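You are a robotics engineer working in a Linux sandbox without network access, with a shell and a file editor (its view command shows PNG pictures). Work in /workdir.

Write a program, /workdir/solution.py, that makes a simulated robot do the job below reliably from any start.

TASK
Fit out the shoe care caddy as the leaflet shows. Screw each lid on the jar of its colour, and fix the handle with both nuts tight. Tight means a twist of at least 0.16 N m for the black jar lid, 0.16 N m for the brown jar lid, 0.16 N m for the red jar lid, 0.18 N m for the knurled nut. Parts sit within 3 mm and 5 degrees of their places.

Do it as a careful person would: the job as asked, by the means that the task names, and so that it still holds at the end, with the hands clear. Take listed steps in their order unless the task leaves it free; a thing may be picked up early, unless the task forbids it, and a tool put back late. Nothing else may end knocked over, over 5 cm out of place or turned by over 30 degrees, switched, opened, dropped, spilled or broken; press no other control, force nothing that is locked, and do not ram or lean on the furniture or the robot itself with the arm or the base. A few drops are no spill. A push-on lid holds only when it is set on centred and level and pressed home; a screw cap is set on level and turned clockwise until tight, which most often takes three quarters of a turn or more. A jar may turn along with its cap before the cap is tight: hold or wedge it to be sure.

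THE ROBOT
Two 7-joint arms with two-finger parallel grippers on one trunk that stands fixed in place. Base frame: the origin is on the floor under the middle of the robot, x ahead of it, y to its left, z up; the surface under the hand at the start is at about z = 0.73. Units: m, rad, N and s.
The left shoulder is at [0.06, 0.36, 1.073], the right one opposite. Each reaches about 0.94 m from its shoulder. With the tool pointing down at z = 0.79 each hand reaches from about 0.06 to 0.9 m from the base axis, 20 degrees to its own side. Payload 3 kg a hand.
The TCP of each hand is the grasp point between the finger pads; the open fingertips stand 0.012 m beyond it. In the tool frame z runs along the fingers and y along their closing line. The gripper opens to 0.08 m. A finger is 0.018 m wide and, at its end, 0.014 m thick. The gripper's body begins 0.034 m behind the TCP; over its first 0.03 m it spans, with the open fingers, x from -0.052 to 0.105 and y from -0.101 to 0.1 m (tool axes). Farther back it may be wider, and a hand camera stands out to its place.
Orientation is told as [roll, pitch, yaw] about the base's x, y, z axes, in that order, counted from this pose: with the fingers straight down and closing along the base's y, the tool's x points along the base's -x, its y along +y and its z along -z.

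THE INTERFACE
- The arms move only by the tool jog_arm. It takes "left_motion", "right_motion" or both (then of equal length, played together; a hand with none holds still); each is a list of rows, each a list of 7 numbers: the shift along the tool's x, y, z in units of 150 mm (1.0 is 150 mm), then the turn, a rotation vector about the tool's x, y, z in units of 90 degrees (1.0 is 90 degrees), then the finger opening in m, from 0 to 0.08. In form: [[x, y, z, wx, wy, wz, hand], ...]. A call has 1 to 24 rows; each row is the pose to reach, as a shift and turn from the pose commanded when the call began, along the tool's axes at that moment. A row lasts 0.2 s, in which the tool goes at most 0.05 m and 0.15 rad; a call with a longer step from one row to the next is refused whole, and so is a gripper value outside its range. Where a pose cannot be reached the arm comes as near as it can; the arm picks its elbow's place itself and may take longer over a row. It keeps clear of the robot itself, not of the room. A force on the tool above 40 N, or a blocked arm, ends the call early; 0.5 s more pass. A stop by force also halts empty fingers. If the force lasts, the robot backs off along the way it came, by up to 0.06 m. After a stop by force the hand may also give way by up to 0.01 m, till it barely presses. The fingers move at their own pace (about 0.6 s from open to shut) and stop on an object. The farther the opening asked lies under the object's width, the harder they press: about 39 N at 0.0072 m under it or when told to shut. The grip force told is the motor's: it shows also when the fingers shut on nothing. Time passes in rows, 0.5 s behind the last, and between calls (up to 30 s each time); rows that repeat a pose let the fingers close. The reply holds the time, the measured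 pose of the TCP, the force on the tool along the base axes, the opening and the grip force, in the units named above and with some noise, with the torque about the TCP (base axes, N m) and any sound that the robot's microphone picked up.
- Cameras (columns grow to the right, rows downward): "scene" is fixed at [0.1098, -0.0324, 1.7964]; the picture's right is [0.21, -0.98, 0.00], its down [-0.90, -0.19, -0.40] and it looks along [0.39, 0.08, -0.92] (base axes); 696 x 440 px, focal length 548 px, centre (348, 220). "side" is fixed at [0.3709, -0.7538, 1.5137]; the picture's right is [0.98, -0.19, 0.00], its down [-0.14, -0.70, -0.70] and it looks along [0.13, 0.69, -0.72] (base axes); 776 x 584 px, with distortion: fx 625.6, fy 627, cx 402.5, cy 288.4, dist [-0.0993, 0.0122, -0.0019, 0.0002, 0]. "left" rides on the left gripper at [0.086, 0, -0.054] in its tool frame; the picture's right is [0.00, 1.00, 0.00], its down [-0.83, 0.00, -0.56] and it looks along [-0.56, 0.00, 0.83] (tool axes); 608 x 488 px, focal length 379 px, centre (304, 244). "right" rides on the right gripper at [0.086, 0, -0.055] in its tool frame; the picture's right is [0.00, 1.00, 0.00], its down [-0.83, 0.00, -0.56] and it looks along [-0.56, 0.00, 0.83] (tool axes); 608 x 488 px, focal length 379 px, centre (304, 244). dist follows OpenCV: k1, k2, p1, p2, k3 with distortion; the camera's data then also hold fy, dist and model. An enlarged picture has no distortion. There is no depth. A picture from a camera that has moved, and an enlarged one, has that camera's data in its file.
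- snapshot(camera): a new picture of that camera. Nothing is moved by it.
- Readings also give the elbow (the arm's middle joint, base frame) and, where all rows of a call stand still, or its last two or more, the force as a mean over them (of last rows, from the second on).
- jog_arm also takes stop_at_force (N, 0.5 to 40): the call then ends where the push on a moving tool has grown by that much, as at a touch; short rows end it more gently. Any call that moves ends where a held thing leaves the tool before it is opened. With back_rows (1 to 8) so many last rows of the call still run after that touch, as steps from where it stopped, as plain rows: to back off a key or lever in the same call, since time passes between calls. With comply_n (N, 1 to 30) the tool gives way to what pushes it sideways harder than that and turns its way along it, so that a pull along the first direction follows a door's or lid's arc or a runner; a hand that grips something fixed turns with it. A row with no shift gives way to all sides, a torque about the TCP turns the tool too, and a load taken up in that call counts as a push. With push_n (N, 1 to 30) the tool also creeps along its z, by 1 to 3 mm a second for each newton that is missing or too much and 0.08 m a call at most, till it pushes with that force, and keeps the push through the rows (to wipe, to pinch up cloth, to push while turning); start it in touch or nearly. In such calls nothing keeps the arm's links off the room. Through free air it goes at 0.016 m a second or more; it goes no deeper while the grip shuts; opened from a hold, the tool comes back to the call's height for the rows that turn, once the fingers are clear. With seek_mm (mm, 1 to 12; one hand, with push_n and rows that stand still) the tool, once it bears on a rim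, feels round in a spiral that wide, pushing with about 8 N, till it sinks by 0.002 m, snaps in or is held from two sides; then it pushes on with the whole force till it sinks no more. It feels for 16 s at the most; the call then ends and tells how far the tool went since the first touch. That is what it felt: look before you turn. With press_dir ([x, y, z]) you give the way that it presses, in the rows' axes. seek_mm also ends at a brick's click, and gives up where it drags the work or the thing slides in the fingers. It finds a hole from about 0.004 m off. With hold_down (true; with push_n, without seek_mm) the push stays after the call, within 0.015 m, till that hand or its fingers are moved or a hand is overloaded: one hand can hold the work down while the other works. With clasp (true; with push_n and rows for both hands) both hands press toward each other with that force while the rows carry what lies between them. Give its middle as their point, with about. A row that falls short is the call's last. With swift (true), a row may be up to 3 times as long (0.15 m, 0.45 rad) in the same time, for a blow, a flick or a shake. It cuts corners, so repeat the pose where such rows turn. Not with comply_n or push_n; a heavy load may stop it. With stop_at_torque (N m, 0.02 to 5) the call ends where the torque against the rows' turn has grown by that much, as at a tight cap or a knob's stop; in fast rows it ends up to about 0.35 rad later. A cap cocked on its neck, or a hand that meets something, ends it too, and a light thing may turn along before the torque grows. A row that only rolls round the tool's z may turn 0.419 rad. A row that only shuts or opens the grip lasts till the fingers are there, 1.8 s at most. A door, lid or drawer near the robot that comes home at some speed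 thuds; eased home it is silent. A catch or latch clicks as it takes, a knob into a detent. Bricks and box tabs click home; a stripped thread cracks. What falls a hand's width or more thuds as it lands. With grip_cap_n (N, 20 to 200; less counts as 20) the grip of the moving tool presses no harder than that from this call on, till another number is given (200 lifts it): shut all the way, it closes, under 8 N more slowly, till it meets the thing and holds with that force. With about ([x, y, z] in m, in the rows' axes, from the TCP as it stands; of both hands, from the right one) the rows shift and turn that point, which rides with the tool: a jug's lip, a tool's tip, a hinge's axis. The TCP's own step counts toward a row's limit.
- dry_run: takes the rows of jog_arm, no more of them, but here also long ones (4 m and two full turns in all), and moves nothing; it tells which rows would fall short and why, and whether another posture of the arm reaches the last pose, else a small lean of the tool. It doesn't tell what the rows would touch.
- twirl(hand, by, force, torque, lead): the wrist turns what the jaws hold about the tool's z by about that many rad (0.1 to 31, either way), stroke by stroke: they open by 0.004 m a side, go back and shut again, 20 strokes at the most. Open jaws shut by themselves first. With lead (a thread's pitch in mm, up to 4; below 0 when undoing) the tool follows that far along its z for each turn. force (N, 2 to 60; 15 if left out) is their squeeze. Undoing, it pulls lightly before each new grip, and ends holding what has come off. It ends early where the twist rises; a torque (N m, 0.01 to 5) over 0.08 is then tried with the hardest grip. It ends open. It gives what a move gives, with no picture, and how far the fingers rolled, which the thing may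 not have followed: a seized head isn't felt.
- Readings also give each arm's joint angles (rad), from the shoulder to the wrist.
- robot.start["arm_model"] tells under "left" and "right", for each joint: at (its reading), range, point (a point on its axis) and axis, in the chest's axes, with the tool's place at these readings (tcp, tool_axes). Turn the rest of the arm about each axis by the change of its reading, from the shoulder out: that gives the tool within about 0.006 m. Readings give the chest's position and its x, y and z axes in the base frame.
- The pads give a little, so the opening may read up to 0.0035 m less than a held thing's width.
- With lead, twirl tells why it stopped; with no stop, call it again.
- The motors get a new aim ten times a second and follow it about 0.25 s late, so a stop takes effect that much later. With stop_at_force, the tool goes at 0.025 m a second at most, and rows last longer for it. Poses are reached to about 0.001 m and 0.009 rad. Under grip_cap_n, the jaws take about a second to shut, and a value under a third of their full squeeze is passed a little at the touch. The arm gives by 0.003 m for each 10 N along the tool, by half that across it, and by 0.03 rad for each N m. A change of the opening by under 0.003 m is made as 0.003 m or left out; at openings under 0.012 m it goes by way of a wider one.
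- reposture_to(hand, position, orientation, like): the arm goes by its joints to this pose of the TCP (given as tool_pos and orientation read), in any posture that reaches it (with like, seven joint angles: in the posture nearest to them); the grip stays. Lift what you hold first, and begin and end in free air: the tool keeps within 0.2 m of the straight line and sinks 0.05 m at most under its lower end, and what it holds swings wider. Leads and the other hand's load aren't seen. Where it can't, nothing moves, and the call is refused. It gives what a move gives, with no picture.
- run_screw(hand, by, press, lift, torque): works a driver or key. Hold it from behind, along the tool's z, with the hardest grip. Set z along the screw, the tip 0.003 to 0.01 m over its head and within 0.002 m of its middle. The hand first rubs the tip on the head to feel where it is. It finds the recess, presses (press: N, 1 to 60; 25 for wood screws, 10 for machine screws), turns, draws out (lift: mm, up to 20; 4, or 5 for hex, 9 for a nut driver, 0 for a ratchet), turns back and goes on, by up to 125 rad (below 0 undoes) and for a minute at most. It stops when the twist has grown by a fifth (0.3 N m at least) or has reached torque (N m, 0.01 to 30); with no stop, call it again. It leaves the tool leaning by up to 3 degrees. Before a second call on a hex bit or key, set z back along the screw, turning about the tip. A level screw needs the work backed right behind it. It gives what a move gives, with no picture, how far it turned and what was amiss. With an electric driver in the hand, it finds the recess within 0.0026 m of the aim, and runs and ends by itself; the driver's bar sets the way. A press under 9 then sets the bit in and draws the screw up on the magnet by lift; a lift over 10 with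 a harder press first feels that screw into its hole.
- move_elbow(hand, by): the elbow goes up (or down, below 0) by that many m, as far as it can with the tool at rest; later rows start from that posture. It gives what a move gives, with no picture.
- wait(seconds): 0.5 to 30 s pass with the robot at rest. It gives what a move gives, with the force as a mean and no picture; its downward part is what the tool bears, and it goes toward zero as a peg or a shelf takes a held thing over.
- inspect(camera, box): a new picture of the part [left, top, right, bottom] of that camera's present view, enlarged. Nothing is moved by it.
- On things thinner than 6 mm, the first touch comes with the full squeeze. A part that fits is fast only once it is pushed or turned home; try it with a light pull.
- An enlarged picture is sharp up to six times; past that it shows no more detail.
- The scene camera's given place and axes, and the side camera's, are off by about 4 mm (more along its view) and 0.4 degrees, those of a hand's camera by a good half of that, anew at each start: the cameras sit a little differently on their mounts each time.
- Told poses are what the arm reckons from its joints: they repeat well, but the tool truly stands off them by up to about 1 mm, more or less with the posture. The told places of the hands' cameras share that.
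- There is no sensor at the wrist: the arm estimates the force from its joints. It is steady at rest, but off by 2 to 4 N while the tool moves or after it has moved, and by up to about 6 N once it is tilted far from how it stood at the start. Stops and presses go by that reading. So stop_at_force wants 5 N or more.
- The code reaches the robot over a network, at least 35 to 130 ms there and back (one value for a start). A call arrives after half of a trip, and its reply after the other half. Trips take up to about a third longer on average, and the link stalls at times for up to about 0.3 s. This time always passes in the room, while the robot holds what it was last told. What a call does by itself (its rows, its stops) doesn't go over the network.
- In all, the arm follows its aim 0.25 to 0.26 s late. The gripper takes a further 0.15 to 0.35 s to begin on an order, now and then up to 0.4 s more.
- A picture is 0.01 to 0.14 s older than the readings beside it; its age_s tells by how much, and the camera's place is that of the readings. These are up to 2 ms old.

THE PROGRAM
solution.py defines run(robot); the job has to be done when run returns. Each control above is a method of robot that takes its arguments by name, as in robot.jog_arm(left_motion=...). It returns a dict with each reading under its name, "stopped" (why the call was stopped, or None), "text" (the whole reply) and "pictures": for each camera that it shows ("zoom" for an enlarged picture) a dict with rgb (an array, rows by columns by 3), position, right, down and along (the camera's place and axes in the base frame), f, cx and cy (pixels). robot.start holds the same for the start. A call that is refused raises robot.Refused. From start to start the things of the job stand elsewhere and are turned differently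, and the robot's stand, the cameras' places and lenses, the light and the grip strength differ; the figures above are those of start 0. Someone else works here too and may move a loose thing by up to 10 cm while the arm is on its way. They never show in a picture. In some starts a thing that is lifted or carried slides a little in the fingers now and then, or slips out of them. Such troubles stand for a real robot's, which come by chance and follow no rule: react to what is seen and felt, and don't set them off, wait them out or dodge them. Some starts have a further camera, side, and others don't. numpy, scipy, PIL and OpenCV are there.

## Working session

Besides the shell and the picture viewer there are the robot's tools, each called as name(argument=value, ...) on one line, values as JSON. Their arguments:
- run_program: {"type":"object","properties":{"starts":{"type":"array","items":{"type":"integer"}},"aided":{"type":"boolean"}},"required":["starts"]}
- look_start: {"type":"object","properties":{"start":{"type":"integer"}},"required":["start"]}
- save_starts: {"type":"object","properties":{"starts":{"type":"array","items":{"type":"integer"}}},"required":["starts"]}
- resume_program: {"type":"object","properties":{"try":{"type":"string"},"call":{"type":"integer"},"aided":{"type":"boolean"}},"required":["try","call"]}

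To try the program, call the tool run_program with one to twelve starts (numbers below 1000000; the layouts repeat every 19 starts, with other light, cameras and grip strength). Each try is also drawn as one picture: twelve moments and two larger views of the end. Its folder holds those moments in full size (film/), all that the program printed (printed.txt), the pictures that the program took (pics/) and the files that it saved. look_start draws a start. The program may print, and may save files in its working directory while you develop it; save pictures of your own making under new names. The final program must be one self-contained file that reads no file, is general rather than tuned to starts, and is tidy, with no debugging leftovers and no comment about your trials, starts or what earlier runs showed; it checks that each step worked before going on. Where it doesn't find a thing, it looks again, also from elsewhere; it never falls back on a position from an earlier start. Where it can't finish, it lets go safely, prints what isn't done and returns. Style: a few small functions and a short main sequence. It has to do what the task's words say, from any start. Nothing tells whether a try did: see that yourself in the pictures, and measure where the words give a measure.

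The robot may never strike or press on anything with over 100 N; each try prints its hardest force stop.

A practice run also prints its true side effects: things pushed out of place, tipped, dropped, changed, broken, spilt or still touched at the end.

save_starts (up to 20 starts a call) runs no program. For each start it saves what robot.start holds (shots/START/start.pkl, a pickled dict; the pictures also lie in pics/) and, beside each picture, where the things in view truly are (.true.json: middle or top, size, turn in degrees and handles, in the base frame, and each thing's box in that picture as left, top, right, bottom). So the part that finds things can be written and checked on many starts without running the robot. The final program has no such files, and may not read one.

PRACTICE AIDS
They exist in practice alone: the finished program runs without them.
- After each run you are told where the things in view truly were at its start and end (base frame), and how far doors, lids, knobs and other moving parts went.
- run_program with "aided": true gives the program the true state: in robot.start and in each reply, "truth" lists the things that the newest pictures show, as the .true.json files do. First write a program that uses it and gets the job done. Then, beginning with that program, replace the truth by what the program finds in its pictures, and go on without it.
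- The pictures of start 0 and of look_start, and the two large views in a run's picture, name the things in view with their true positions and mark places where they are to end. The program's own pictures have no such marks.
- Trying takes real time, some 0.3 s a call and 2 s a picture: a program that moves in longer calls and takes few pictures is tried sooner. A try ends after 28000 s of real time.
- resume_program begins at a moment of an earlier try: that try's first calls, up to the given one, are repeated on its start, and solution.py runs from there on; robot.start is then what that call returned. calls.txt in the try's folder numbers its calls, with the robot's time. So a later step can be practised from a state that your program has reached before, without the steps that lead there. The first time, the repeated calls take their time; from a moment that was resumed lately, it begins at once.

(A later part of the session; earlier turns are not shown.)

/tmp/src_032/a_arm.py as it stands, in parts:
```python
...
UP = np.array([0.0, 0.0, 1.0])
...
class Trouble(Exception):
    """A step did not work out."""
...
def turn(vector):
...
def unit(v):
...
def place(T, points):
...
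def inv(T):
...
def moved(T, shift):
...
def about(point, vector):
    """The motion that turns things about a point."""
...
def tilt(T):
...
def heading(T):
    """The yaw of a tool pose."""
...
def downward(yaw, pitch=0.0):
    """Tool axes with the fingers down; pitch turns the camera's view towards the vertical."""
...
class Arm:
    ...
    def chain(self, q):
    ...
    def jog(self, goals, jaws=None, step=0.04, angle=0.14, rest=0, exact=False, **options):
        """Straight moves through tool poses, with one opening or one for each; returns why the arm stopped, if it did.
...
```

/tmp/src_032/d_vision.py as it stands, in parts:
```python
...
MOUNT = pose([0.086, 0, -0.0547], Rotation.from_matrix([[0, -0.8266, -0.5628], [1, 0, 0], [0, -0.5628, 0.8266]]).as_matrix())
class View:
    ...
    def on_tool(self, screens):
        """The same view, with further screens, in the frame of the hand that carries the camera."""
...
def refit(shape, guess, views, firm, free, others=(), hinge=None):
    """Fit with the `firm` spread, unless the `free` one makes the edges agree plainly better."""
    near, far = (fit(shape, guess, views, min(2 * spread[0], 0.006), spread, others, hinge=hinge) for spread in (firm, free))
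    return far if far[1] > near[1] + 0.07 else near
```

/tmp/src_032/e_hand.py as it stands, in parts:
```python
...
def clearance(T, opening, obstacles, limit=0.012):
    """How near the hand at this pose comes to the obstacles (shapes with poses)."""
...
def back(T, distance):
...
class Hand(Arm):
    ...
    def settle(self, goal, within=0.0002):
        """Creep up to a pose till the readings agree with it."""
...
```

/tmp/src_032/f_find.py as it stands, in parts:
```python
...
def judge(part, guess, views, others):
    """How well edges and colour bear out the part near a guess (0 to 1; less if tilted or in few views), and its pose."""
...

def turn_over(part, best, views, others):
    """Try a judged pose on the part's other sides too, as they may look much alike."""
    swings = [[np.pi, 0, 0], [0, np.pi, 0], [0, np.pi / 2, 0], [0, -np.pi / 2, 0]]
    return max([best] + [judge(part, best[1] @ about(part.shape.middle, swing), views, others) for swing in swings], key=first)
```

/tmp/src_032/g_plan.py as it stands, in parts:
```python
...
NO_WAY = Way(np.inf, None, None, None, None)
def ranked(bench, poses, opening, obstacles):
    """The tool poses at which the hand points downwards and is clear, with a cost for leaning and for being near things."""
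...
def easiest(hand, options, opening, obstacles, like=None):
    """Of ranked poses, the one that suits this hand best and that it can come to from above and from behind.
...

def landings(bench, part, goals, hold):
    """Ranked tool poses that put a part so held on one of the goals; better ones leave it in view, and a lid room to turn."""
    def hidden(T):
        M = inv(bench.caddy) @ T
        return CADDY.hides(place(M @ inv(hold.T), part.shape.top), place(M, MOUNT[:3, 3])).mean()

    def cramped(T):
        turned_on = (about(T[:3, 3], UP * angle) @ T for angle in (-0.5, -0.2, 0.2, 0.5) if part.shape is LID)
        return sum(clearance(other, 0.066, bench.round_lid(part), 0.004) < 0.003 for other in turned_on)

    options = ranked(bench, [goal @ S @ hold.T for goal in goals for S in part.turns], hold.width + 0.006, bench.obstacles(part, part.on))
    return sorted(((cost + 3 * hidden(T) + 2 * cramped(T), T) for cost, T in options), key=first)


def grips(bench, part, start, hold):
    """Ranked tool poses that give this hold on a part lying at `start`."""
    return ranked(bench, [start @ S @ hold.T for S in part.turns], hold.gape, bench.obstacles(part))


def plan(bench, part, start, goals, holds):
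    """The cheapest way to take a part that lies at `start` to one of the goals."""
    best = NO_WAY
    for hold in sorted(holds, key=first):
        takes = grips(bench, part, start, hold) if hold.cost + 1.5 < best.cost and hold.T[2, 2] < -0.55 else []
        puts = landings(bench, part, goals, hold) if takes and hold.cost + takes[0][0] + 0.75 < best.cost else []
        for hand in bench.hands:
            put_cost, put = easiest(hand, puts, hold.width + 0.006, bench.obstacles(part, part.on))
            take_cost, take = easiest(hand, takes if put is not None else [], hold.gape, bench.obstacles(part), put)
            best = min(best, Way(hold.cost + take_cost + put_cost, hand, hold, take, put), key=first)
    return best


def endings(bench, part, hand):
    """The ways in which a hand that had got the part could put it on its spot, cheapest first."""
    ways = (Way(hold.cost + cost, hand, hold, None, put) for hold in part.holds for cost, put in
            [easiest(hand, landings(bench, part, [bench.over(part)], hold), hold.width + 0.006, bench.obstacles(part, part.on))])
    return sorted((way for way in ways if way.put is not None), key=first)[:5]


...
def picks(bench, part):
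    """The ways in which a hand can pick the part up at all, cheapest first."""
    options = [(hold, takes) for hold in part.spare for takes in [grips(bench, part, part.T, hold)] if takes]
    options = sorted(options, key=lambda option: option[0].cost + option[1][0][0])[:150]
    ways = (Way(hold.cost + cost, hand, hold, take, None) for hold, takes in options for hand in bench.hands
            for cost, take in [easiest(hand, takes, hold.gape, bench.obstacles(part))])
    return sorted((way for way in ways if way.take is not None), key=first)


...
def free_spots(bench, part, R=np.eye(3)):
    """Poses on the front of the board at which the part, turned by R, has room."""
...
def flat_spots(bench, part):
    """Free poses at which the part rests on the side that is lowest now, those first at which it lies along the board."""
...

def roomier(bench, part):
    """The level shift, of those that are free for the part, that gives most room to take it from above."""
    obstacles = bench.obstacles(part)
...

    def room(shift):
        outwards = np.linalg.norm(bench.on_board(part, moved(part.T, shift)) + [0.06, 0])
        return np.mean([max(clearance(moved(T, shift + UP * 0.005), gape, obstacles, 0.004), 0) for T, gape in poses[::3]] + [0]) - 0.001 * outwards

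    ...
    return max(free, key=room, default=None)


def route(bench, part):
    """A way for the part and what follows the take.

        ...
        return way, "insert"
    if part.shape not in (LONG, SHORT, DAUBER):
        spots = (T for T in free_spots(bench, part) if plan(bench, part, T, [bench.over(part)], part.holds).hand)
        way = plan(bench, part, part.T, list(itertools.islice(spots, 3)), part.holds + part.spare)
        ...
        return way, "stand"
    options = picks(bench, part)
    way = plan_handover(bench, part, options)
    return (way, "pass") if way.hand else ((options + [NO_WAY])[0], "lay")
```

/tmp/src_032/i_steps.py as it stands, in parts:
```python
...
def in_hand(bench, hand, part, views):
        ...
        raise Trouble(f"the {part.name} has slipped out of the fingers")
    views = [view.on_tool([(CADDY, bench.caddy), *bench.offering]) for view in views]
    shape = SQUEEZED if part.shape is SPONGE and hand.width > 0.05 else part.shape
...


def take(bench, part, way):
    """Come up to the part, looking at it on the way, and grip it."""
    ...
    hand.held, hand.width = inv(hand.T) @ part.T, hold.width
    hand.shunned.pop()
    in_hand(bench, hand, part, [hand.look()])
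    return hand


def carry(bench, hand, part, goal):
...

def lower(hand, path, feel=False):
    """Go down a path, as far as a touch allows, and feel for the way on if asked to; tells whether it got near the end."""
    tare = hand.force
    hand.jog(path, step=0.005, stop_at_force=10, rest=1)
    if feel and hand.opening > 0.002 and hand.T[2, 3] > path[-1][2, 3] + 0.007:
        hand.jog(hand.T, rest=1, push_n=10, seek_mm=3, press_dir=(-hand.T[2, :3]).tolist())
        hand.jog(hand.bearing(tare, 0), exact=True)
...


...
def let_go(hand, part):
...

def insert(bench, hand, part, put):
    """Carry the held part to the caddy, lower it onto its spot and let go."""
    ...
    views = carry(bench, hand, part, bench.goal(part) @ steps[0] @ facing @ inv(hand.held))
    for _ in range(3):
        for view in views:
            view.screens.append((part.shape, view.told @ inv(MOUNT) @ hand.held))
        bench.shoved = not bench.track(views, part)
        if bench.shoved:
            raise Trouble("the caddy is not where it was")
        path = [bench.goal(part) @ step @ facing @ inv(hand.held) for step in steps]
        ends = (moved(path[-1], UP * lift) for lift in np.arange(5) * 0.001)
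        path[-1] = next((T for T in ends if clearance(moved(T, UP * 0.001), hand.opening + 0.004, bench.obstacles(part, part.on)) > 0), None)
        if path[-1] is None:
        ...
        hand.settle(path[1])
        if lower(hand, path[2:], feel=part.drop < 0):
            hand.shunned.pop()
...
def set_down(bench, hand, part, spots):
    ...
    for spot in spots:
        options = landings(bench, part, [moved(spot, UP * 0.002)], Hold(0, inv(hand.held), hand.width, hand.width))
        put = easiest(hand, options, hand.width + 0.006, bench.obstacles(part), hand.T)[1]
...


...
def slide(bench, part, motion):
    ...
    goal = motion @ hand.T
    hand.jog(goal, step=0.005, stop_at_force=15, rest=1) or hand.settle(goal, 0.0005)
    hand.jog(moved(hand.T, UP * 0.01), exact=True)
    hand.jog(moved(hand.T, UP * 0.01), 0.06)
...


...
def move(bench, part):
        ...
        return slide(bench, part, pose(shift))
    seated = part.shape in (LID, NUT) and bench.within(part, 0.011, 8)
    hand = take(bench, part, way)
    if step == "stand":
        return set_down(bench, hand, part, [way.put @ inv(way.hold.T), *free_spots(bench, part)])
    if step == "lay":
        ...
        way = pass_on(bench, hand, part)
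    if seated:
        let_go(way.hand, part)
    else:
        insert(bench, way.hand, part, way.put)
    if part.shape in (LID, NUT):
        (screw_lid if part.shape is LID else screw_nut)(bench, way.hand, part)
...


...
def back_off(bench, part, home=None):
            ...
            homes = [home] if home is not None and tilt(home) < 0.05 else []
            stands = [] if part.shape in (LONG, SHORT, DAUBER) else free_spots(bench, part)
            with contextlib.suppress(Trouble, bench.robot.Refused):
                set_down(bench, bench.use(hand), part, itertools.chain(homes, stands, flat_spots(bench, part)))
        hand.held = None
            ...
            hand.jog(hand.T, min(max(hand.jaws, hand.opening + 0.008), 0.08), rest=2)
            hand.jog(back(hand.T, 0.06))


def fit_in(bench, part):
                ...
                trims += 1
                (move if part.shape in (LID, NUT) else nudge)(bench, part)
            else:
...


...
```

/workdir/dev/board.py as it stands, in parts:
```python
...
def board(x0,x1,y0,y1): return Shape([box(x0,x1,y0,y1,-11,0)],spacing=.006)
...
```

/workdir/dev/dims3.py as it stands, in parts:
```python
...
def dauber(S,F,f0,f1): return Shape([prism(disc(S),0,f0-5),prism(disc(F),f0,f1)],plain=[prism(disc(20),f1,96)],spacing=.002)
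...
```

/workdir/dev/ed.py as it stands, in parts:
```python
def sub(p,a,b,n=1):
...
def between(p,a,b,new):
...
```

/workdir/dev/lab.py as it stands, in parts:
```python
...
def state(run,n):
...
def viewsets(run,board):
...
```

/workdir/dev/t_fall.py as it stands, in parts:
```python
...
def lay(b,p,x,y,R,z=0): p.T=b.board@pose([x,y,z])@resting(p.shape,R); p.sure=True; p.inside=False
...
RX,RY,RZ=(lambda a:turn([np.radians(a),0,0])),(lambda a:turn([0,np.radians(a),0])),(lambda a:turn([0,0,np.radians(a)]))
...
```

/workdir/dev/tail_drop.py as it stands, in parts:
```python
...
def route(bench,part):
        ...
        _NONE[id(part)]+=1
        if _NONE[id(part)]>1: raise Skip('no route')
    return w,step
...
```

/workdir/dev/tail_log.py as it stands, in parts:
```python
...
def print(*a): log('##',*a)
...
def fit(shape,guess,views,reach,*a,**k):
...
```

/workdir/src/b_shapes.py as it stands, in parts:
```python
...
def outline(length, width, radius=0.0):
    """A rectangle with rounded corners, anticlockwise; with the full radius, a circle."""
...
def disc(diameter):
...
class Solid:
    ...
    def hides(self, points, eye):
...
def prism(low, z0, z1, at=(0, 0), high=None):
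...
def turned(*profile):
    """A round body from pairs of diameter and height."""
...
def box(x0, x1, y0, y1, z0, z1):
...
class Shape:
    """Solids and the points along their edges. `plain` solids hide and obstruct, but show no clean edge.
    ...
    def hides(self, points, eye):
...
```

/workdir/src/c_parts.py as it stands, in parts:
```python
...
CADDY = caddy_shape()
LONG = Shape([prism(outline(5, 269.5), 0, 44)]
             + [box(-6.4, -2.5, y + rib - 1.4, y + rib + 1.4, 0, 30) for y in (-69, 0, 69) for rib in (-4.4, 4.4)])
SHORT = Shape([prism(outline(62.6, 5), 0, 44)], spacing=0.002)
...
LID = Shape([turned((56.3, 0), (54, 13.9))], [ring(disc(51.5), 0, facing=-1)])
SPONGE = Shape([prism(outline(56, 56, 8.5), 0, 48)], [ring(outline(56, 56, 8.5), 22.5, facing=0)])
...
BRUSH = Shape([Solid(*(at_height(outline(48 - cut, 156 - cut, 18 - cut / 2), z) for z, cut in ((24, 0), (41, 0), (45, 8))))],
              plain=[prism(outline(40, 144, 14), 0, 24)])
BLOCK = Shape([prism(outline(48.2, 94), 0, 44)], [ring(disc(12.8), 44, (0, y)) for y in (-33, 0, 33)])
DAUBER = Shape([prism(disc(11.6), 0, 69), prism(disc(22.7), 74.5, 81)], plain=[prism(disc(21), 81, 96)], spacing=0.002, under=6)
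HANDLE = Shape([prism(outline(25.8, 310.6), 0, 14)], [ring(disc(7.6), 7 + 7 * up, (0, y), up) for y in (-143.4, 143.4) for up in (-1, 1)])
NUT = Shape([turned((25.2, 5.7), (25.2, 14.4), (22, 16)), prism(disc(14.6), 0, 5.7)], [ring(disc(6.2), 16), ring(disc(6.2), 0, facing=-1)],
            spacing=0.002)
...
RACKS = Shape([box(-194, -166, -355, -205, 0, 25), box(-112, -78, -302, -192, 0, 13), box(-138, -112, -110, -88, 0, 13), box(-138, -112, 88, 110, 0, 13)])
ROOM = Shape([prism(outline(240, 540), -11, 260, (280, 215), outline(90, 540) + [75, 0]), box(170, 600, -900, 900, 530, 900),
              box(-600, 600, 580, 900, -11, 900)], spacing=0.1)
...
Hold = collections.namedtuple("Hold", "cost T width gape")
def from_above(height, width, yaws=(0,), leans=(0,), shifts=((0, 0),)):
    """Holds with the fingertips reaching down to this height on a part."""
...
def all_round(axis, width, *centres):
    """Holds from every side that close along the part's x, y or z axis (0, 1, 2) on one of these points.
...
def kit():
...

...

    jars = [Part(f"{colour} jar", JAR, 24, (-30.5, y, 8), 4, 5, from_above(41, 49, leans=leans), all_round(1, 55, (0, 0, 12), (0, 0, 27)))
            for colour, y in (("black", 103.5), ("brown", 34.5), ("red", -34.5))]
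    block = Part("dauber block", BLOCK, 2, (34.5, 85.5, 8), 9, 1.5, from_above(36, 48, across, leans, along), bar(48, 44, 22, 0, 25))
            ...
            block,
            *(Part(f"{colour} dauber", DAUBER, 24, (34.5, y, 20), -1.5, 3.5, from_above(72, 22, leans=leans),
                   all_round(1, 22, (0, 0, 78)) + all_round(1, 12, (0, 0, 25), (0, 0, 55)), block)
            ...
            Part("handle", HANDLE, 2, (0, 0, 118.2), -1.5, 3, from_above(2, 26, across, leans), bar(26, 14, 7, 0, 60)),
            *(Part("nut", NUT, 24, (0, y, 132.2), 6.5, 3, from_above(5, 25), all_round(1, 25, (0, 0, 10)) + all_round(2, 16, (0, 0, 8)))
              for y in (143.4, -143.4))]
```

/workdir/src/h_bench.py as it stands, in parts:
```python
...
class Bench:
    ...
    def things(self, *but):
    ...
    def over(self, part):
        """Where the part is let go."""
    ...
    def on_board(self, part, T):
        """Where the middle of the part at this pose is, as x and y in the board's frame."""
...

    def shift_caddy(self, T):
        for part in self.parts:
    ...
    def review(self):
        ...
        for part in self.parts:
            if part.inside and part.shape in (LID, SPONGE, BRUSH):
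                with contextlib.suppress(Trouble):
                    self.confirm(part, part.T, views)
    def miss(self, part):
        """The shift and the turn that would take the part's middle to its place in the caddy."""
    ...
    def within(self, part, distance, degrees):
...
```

View /tmp/p.png

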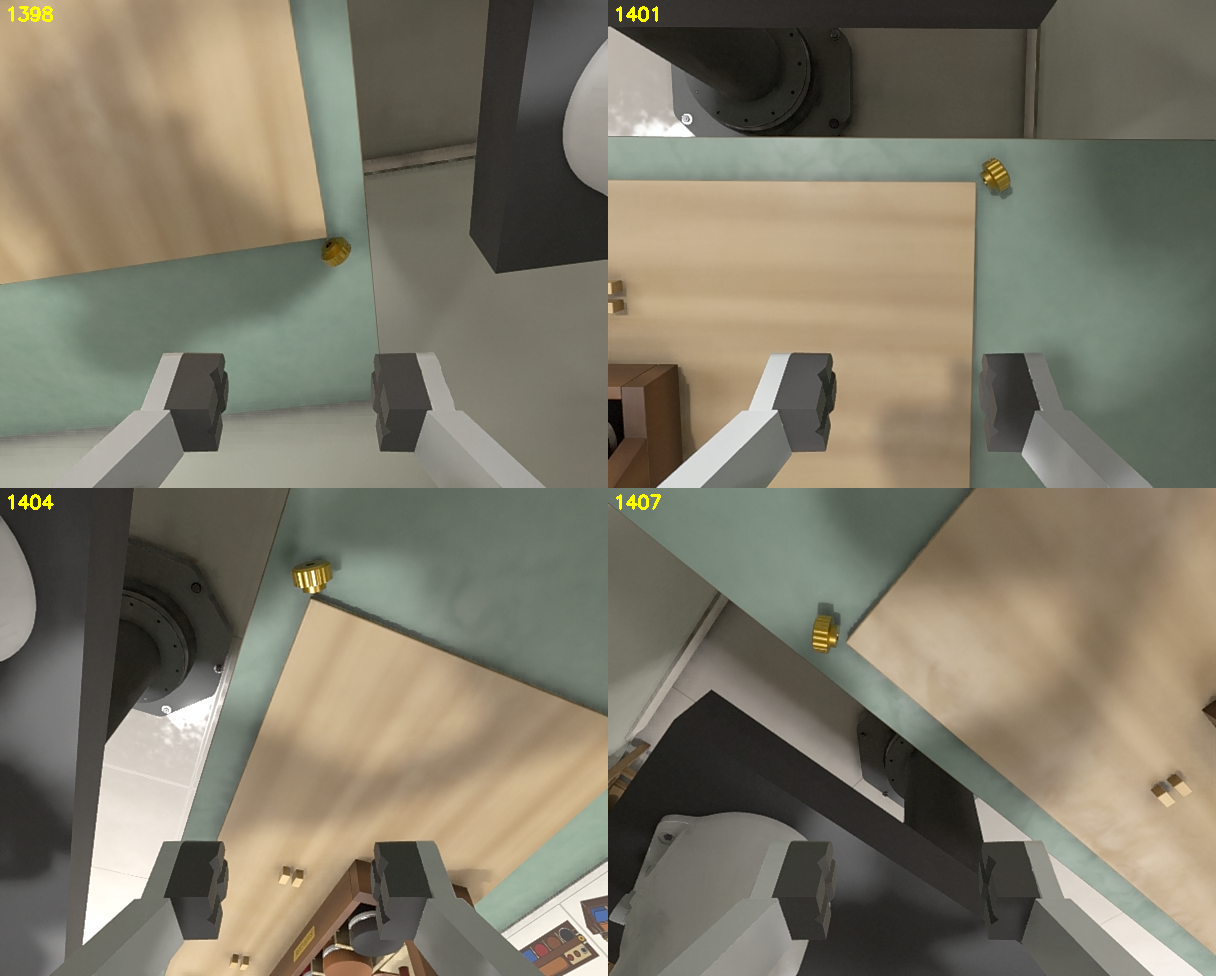

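```bash
cd /workdir/dev; export PYTHONPATH=.:$PYTHONPATH OMP_NUM_THREADS=1; cat > /tmp/e1.py <<'EOF'
from ed import *
# walls
between('c_parts.py','ROOM = Shape','TINTS =','''WALLS = [box(170, 600, -900, 900, 530, 900), box(-600, 600, 580, 900, -11, 900)]
ROOM = Shape([prism(outline(240, 540), -11, 260, (280, 215), outline(90, 540) + [75, 0]), *WALLS], spacing=0.1)
TABLE = Shape([box(-260, 600, -900, 640, -60, -11), *WALLS], spacing=0.1)
''')
between('c_parts.py','DAUBER = Shape','HANDLE = Shape','''DAUBER = Shape([turned((8.6, 0), (11.6, 2), (11.6, 72)), turned((6, 66.2), (22.7, 74.5), (22.7, 81))], plain=[prism(disc(21), 81, 96)],
               spacing=0.002, under=6)
''')
sub('c_parts.py','(34.5, y, 20), -1.5, 3.5,','(34.5, y, 20), -1.5, 2.2,')
# refit margin
sub('d_vision.py','''    return far if far[1] > near[1] + 0.07 else near''','''    return far if far[1] > near[1] + (0.15 if shape is DAUBER else 0.07) else near''')
sub('i_steps.py','view.on_tool([(CADDY, bench.caddy), *bench.offering])','view.on_tool(bench.things(part))')
# turn_over
between('f_find.py','def turn_over',None,'''def turn_over(part, best, views, others):
    """Try a judged pose on the part's other sides too, as they may look much alike."""
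    count = 8 if part.sides > 4 else 4
    swings = [turn(UP * 2 * np.pi * k / count) @ [angle, 0, 0] for k in range(count) for angle in np.arange(2, count + 1, 2) * np.pi / count]
    return max([best] + [judge(part, best[1] @ about(part.shape.middle, swing), views, others) for swing in swings], key=first)
''')
# landings
sub('g_plan.py','''        M = inv(bench.caddy) @ T
        return CADDY.hides(place(M @ inv(hold.T), part.shape.top), place(M, MOUNT[:3, 3])).mean()
''','''        marks = place(T @ inv(hold.T), part.shape.top - 0.055 * UP * (part.shape is DAUBER))
        return np.any([shape.hides(place(inv(S), marks), place(inv(S) @ T, MOUNT[:3, 3])) for shape, S in bench.things(part, part.on)
                       if shape in (CADDY, DAUBER)], 0).mean()
''')
sub('g_plan.py','for hold in part.spare for takes in [grips(bench, part, part.T, hold)] if takes]','for hold in part.holds + part.spare for takes in [grips(bench, part, part.T, hold)] if takes]')
between('g_plan.py','def roomier','    def room(shift)','''def footings(part, held):
    """Turns at which a part so held can be let go to land on its foot, with a cost for tilt, for lean and for lying across the board."""
    turns = [(lean, downward(yaw, lean) @ held[:3, :3]) for yaw in np.arange(8) * np.pi / 4 for lean in np.arange(-2, 7) * 0.15]
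    return sorted(((4 * max(tilt(R) - 0.15, 0) + abs(lean) + 20 * (part.sides < 5) * np.ptp(part.shape.cloud @ R[0]), R) for lean, R in turns
                   if tilt(R) < 0.85 and part.shape not in (LONG, SHORT, DAUBER)), key=first)


def standing_spots(bench, part, held):
    return (T for _, R in footings(part, held) for T in free_spots(bench, part, R))


def roomier(bench, part):
    """The level shift, of those that are free for the part, that gives most room to take it from above."""
    obstacles = bench.obstacles(part)
    poses = sorted(((T[2, 2] + abs(T[2, 1]), T, hold.gape) for hold in part.spare for S in part.turns for T in [part.T @ S @ hold.T]), key=first)

''')
sub('g_plan.py','for T, gape in poses[::3]] + [0])','for _, T, gape in poses[:60]])')
between('g_plan.py','''    if part.shape not in (LONG, SHORT, DAUBER):
        spots''','    way = plan_handover','''    options = picks(bench, part)
    stands = [(way.cost + cost, way) for way in options for cost, _ in footings(part, inv(way.hold.T))[:1]]
    if stands:
        return min(stands, key=first)[1], "stand"
''')
sub('i_steps.py','[way.put @ inv(way.hold.T), *free_spots(bench, part)]','standing_spots(bench, part, hand.held)')
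sub('i_steps.py','''            stands = [] if part.shape in (LONG, SHORT, DAUBER) else free_spots(bench, part)
''','')
sub('i_steps.py','itertools.chain(homes, stands, flat_spots(bench, part))','itertools.chain(homes, standing_spots(bench, part, hand.held), flat_spots(bench, part))')
sub('i_steps.py','            hand.jog(back(hand.T, 0.06))','            hand.jog(back(hand.T, 0.06), stop_at_force=15)')
EOF
python3 /tmp/e1.py; grep -n "def plan(" -A14 ../src/g_plan.py | head -3; grep -n "plan(bench" ../src/*.py
```

```text
59:def plan(bench, part, start, goals, holds):
60-    """The cheapest way to take a part that lies at `start` to one of the goals."""
61-    best = NO_WAY
../src/g_plan.py:59:def plan(bench, part, start, goals, holds):
../src/g_plan.py:206:    way = plan(bench, part, part.T, [bench.over(part)], part.holds)
```

```bash
cd /workdir/dev; export PYTHONPATH=.:$PYTHONPATH OMP_NUM_THREADS=1; cat > /tmp/e1.py <<'EOF'
from ed import *
sub('g_plan.py','def landings(bench, part, goals, hold):','def landings(bench, part, goal, hold):')
sub('g_plan.py','on one of the goals; better','on the goal; better')
sub('g_plan.py','[goal @ S @ hold.T for goal in goals for S in part.turns]','[goal @ S @ hold.T for S in part.turns]')
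between('g_plan.py','def grips','    best = NO_WAY','''def grips(bench, part, hold):
    """Ranked tool poses that give this hold on the part as it lies."""
    return ranked(bench, [part.T @ S @ hold.T for S in part.turns], hold.gape, bench.obstacles(part))


def plan(bench, part):
    """The cheapest way for one hand to take the part straight to its spot."""
''')
sub('g_plan.py','''    for hold in sorted(holds, key=first):
        takes = grips(bench, part, start, hold) if hold.cost + 1.5 < best.cost and hold.T[2, 2] < -0.55 else []
        puts = landings(bench, part, goals, hold)''','''    for hold in sorted(part.holds, key=first):
        takes = grips(bench, part, hold) if hold.cost + 1.5 < best.cost else []
        puts = landings(bench, part, bench.over(part), hold)''')
sub('g_plan.py','landings(bench, part, [bench.over(part)], hold)','landings(bench, part, bench.over(part), hold)')
sub('g_plan.py','grips(bench, part, part.T, hold)','grips(bench, part, hold)')
sub('g_plan.py','plan(bench, part, part.T, [bench.over(part)], part.holds)','plan(bench, part)')
sub('i_steps.py','landings(bench, part, [moved(spot, UP * 0.002)], Hold','landings(bench, part, moved(spot, UP * 0.002), Hold')
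between('i_steps.py','def lower(','    tare = hand.force','''def lower(hand, path, feel=0):
    """Go down a path, as far as a touch allows, and feel for the way on within `feel` mm; tells whether it got near the end."""
''')
sub('i_steps.py','seek_mm=3,','seek_mm=feel,')
sub('i_steps.py','''    for _ in range(3):
        for view in views:
            view.screens.append''','''    for feel in (3, 4.5, 6):
        for view in views:
            view.screens.append''')
sub('i_steps.py','feel=part.drop < 0):','feel if part.drop < 0 else 0):')
sub('i_steps.py','''            raise Trouble("the caddy is not where it was")
''','''            raise Trouble("the caddy is not where it was")
        if part.shape is DAUBER:
            bench.update(part.on, views, part)
''')
sub('i_steps.py','''            hand.shunned.pop()
            let_go(hand, part)
''','''            hand.shunned.pop()
            if part.shape is DAUBER:
                centre(bench, hand, part)
            let_go(hand, part)
''')
sub('i_steps.py','def insert(','''def centre(bench, hand, dauber):
    """Draw the block to its place by a held dauber that stands in it, going past by as much as the dauber can lean."""
    dauber.T = hand.T @ hand.held
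    shift = bench.miss(dauber)[0] * [1, 1, 0]
    goal = moved(hand.T, shift)
    if np.linalg.norm(shift) > 0.0012:
        hand.jog(moved(goal, 0.002 * unit(shift)), stop_at_force=10, rest=1)
        hand.settle(goal, 0.0005)


def insert(''')
between('i_steps.py','    seated = part.shape in (LID, NUT)','    hand = take','''    seated = part.shape in (LID, NUT) and bench.within(part, 0.011, 8) or part.shape is DAUBER and part.inside
''')
sub('i_steps.py','''    if seated:
        let_go(way.hand, part)
''','''    if seated:
        if part.shape is DAUBER:
            centre(bench, hand, part)
        let_go(hand, part)
''')
sub('i_steps.py','(move if part.shape in (LID, NUT) else nudge)','(move if part.shape in (LID, NUT, DAUBER) else nudge)')
sub('h_bench.py','    def shift_caddy','''    def update(self, part, views, *but):
        """Follow a part that may have been slid a little, if the views show it well enough."""
        T, share = fit(part.shape, part.T, views, 0.004, (0.003, 0.003, 0.0002, 0.002, 0.002, 0.05), self.things(part, *but))
        part.T = T if share > 0.5 else part.T

    def shift_caddy''')
sub('h_bench.py','''            if part.inside and part.shape in (LID, SPONGE, BRUSH):
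''','''            if part.inside and part.shape is BLOCK:
                self.update(part, views)
            elif part.inside and part.shape in (LID, SPONGE, BRUSH, DAUBER):
''')
sub('i_steps.py','''    hand.jog(goal, step=0.005, stop_at_force=15, rest=1) or hand.settle(goal, 0.0005)
''','''    if np.linalg.norm((goal - hand.T)[:3, 3]) > 0.006:
        hand.jog(goal, step=0.004, push_n=8)
    elif not hand.jog(goal, step=0.005, stop_at_force=15, rest=1):
        hand.settle(goal, 0.0005)
''')
EOF
python3 /tmp/e1.py; cat > /tmp/t.py <<'EOF'
from t_fall import *
if sys.argv[1]=='a':
    b=state('033_start40',1395); p=b.parts[18]; vs=viewsets('033_start40',b.board)[1407][1]
    for _ in range(2):
        t=time.time(); s,T=b.spot(p,vs,p.T,.07); print(f'{s:.2f}',(place(inv(b.board)@T,p.shape.middle)*1000).round(),T[:3,2],time.time()-t)
    p.T=T; show2(b,p,'nut40')
    for a in (0,90,180,270):
        lay(b,p,-.232,.306,RZ(a)@RY(-47),-.011); show2(b,p,f'nut tilted {a}')
        lay(b,p,-.232,.306,RZ(a)@RY(-90),-.011); show2(b,p,f'nut rim {a}')
else:
    b=state('033_start40',829); p=b.parts[15]; vs=viewsets('032_start40',b.board)[829][1]
    s,T=b.spot(p,vs,p.T,.11); print(s)
    p.T=T; print([(h.side,[(round(w.cost,1),round(heading(w.put),1)) for w in endings(b,p,h)]) for h in b.hands])
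    lay(b,p,-.092,-.04,RX(85)@RZ(40)); show2(b,p,'dauber by wall')
    b=state('028_start44',191); p=b.parts[5]
    for tag,a in dict(side=(-.12,0,RZ(20)@RX(90)),side2=(-.12,.0,RZ(110)@RX(90)),incaddy=(.035,-.05,RX(90),.008)).items():
        lay(b,p,*a); show2(b,p,'jar '+tag)
    b=state('028_start44',945); p=b.parts[11]
    lay(b,p,-.125,0,RY(90)); show2(b,p,'brush side')
    b=state('028_start44',70); p=b.parts[0]
    for tag,a in dict(board=(-.11,0,RY(90),.013),caddy=(-.025,0,RY(90),.008),lean=(-.045,0,RY(-50),.008)).items():
        lay(b,p,*a); show2(b,p,'long '+tag)
EOF
cat >> t_fall.py <<'EOF'
def show2(b,p,tag):
    t=time.time(); w,step=route(b,p); s=f'{tag}: {step} {time.time()-t:.0f}s'
    if w.hand:
        s+=f' {w.hand.side} cost={w.cost:.1f} hold={w.hold.cost:.2f} width={w.hold.width} lean={np.degrees(np.arccos(-w.take[2,2])):.0f} yaw={heading(w.take):.1f} z={w.take[:3,2].round(2)}'
        if step=='stand':
            t=time.time(); held=inv(w.hold.T)
            for k,spot in enumerate(standing_spots(b,p,held)):
                put=easiest(w.hand,landings(b,p,moved(spot,UP*.002),Hold(0,w.hold.T,w.hold.width,w.hold.width)),w.hold.width+.006,b.obstacles(p),w.take)[1]
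                if put is not None: s+=f' -> #{k} at {(b.on_board(p,spot)*1000).round()} tilt {np.degrees(tilt(spot)):.0f} tool z {put[:3,2].round(2)} camz {put[2,0]:.2f} {time.time()-t:.0f}s'; break
            else: s+=' NO PUT'
    else: t=time.time(); r=roomier(b,p); s+=f' drag {None if r is None else (r*1000).round()} {time.time()-t:.0f}s'
    print(s,flush=True)
EOF
(timeout 570 python3 /tmp/t.py a > /tmp/a1.txt 2>&1 & timeout 570 python3 /tmp/t.py b > /tmp/a2.txt 2>&1; wait); cat /tmp/a1.txt /tmp/a2.txt
```

```text
0.70 [-218.  404.    1.] [-0.5371  0.8435 -0.0005] 14.213306903839111
0.71 [-218.  404.    1.] [-0.5344  0.8452  0.0061] 15.192360401153564
nut40: stand 11s left cost=3.5 hold=1.43 width=0.025 lean=13 yaw=-1.0 z=[-0.2  -0.12 -0.97] -> #10 at [-125.  250.] tilt 38 tool z [-0.76 -0.26 -0.6 ] camz 0.78 0s
nut tilted 0: stand 15s left cost=4.3 hold=1.00 width=0.025 lean=13 yaw=0.0 z=[-0.22 -0.   -0.97] -> #225 at [-188.    0.] tilt 26 tool z [-0.56 -0.   -0.83] camz 0.56 14s
nut rim 0: pass 22s left cost=9.8 hold=1.43 width=0.025 lean=21 yaw=-3.1 z=[-0.26  0.25 -0.93]
nut tilted 90: stand 7s left cost=6.2 hold=1.85 width=0.025 lean=47 yaw=-1.4 z=[-0.    0.73 -0.68] -> #0 at [-125.    0.] tilt 0 tool z [ 0. -0. -1.] camz -0.00 0s
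nut rim 90: lay 36s left cost=3.9 hold=1.25 width=0.016 lean=30 yaw=0.0 z=[-0.5  -0.   -0.87]
nut tilted 180: stand 11s left cost=3.9 hold=1.25 width=0.025 lean=32 yaw=0.0 z=[-0.53 -0.   -0.85] -> #0 at [-125.    0.] tilt 6 tool z [ 0.12 -0.13 -0.98] camz -0.16 0s
nut rim 180: stand 18s left cost=3.9 hold=1.25 width=0.025 lean=30 yaw=0.0 z=[-0.5  -0.   -0.87] -> #0 at [-125.    0.] tilt 43 tool z [ 0.27 -0.22 -0.94] camz -0.31 0s
nut tilted 270: lay 9s drag [-30. -60.  -0.] 4s
nut rim 270: lay 35s left cost=3.9 hold=1.25 width=0.016 lean=30 yaw=0.0 z=[-0.5  -0.   -0.87]
0.7920666149263884
[('right', [(np.float64(0.8), np.float64(1.8)), (np.float64(1.3), np.float64(1.3)), (np.float64(1.3), np.float64(1.3)), (np.float64(1.9), np.float64(1.3)), (np.float64(2.1), np.float64(1.6))]), ('left', [(np.float64(0.8), np.float64(1.0)), (np.float64(1.4), np.float64(1.3)), (np.float64(1.5), np.float64(-2.1)), (np.float64(2.2), np.float64(1.3)), (np.float64(2.4), np.float64(-2.1))])]
dauber by wall: lay 20s drag [ 7. 30.  0.] 12s
jar side: stand 24s right cost=2.7 hold=1.00 width=0.055 lean=15 yaw=1.9 z=[-0.09  0.24 -0.97] -> #9 at [-125.    0.] tilt 23 tool z [ 0.78 -0.   -0.62] camz 0.78 0s
jar side2: stand 29s right cost=1.9 hold=1.00 width=0.055 lean=15 yaw=-2.8 z=[-0.24 -0.09 -0.97] -> #9 at [-125.    0.] tilt 23 tool z [ 0.78 -0.   -0.62] camz 0.78 0s
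jar incaddy: lay 12s drag [ 0. 30. -0.] 2s
brush side: pass 10s right cost=7.6 hold=1.41 width=0.045 lean=0 yaw=1.6 z=[-0. -0. -1.]
long board: lay 2s drag [-15.  12.   0.] 10s
long caddy: lay 2s drag [-7.  0.  0.] 0s
long lean: lay 3s drag [ 7. -0. -0.] 1s
```

```bash
cd /workdir/dev; export PYTHONPATH=.:$PYTHONPATH OMP_NUM_THREADS=1; cat > /tmp/e1.py <<'EOF'
from ed import *
between('g_plan.py','def roomier','def route','''def roomier(bench, part):
    """A short level shift, of those that are free for the part and not towards the table's edge, that gives room to take it."""
    obstacles = bench.obstacles(part)
    poses = [(T, hold.gape) for hold in part.spare for S in part.turns for T in [part.T @ S @ hold.T] if T[2, 2] < -0.92 and abs(T[2, 1]) < 0.3]
    poses = [(T, gape) for T, gape in poses if clearance(T, gape, obstacles[:2], 0.001) > 0]

    def free(shift):
        return (bench.on_board(part, moved(part.T, shift))[0] > min(bench.on_board(part, part.T)[0] - 0.001, -0.17)
                and all(spacing(part.shape, moved(part.T, share * shift + UP * 0.003), obstacles) > -0.001 for share in (0.3, 0.6, 1)))

    def room(shift):
        gaps = sorted(max(clearance(moved(T, shift), gape, obstacles[2:], 0.005), 0) for T, gape in poses[::1 + len(poses) // 100])
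        return sum(gaps[-5:]) - 0.08 * np.linalg.norm(shift)

    shifts = (bench.board[:3, :3] @ [x, y, 0] / 1000 for x in (0, -8, 8, -18, 18, -30, 30, -60, 60) for y in (0, -12, 12, -30, 30, -60, 60) if x or y)
    return max(filter(free, shifts), key=room, default=None)


''')
sub('c_parts.py','all_round(1, 25, (0, 0, 10))','all_round(1, 25, (0, 0, 10), (0, 0, 13.5))')
EOF
python3 /tmp/e1.py; cat > /tmp/t.py <<'EOF'
from t_fall import *
def chain(b,p,tag):
    for _ in range(3):
        show2(b,p,tag)
        if picks(b,p): break
        r=roomier(b,p)
        if r is None: break
        p.T=moved(p.T,r)
if sys.argv[1]=='a':
    b=state('033_start40',1395); p=b.parts[18]
    for a in (90,270):
        lay(b,p,-.232,.306,RZ(a)@RY(-47),-.011); show2(b,p,f'nut tilted {a}')
        lay(b,p,-.232,.306,RZ(a)@RY(-90),-.011); show2(b,p,f'nut rim {a}')
    b=state('028_start44',70); p=b.parts[0]
    for tag,a in dict(board=(-.11,0,RY(90),.013),caddy=(-.025,0,RY(90),.008),lean=(-.045,0,RY(-50),.008),wall=(-.09,0,RY(40),.0)).items():
        lay(b,p,*a); chain(b,p,'long '+tag)
else:
    b=state('033_start40',829); p=b.parts[15]
    lay(b,p,-.092,-.04,RX(85)@RZ(40)); chain(b,p,'dauber by wall')
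    b=state('028_start44',191); p=b.parts[5]
    for tag,a in dict(incaddy=(.035,-.05,RX(90),.008),wall=(-.1,0,RX(90))).items():
        lay(b,p,*a); chain(b,p,'jar '+tag)
    b=state('028_start44',123); p=b.parts[2]
    for tag,a in dict(caddyend=(-.031,-.09,RZ(90)@RX(90),.008)).items():
        lay(b,p,*a); chain(b,p,'short '+tag)
EOF
(timeout 570 python3 /tmp/t.py a > /tmp/a1.txt 2>&1 & timeout 570 python3 /tmp/t.py b > /tmp/a2.txt 2>&1; wait); cat /tmp/a1.txt /tmp/a2.txt
```

```text
nut tilted 90: stand 17s left cost=6.2 hold=1.85 width=0.025 lean=47 yaw=-1.6 z=[-0.    0.73 -0.68] -> #0 at [-125.    0.] tilt 0 tool z [ 0. -0. -1.] camz -0.00 0s
nut rim 90: lay 38s left cost=3.9 hold=1.25 width=0.016 lean=30 yaw=0.0 z=[-0.5  -0.   -0.87]
nut tilted 270: stand 16s left cost=6.1 hold=1.85 width=0.025 lean=43 yaw=-1.6 z=[-0.    0.68 -0.73] -> #10 at [-125.  250.] tilt 38 tool z [-0.76 -0.26 -0.6 ] camz 0.78 0s
nut rim 270: lay 45s left cost=3.9 hold=1.25 width=0.016 lean=30 yaw=0.0 z=[-0.5  -0.   -0.87]
long board: lay 2s drag [-8.  0.  0.] 9s
long board: pass 13s right cost=6.8 hold=1.82 width=0.044 lean=0 yaw=1.6 z=[-0. -0. -1.]
long caddy: lay 2s drag [-8.  0.  0.] 0s
long caddy: lay 2s drag [ 8. -0. -0.] 0s
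long caddy: lay 2s drag [-8.  0.  0.] 1s
long lean: lay 3s drag [ 8. -0. -0.] 0s
long lean: lay 3s drag [-8.  0.  0.] 0s
long lean: lay 3s drag [ 8. -0. -0.] 0s
long wall: lay 3s drag [-8.  0.  0.] 0s
long wall: lay 3s drag [ 8. -0. -0.] 0s
long wall: lay 3s drag [-8.  0.  0.] 0s
dauber by wall: lay 19s drag [-30.  -0.  -0.] 12s
dauber by wall: pass 37s right cost=6.2 hold=1.25 width=0.012 lean=11 yaw=1.6 z=[ 0.17 -0.09 -0.98]
jar incaddy: lay 15s drag [ -0. -12.   0.] 2s
jar incaddy: lay 12s drag [ -0. -12.   0.] 2s
jar incaddy: lay 13s drag [ -0. -12.   0.] 2s
jar wall: stand 11s right cost=3.6 hold=1.85 width=0.055 lean=33 yaw=1.6 z=[ 0.48  0.26 -0.84] -> #9 at [-125.    0.] tilt 23 tool z [ 0.75 -0.25 -0.61] camz 0.79 1s
short caddyend: lay 7s drag [ 0. 60. -0.] 3s
short caddyend: pass 18s right cost=6.0 hold=1.43 width=0.063 lean=0 yaw=-0.0 z=[-0. -0. -1.]
```

```bash
cd /workdir/dev; export PYTHONPATH=.:$PYTHONPATH OMP_NUM_THREADS=1; cat > /tmp/e1.py <<'EOF'
from ed import *
sub('g_plan.py','return sum(gaps[-5:]) - 0.08 * np.linalg.norm(shift)','return sum(gaps[-5:]) + 0.3 * spacing(part.shape, moved(part.T, shift), obstacles[2:]) - 0.08 * np.linalg.norm(shift)')
sub('c_parts.py','from_above(41, 49, leans=leans), all_round(1, 55, (0, 0, 12), (0, 0, 27)))','from_above(41, 49, leans=leans),\n                 all_round(1, 55, (0, 0, 12), (0, 0, 27)) + all_round(2, 50, (22, 0, 25)))')
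EOF
python3 /tmp/e1.py; sed -i 's/_NONE\[id(part)\]>1/_NONE[id(part)]>3/' tail_drop.py; echo "dict(drop=list(range(4,19)),last=19,span=(.2,1),wobble=.04)" > drop.txt; rm resume.txt; cd ..; dev/mk.sh log drop; python3 -m pyflakes src/*.py 2>/dev/null | head -0; python3 -m pyflakes solution.py 2>&1 | head -5; rm -rf /tmp/src_034; cp -r src /tmp/src_034
```

```text
ok
python3.13: No module named pyflakes
```

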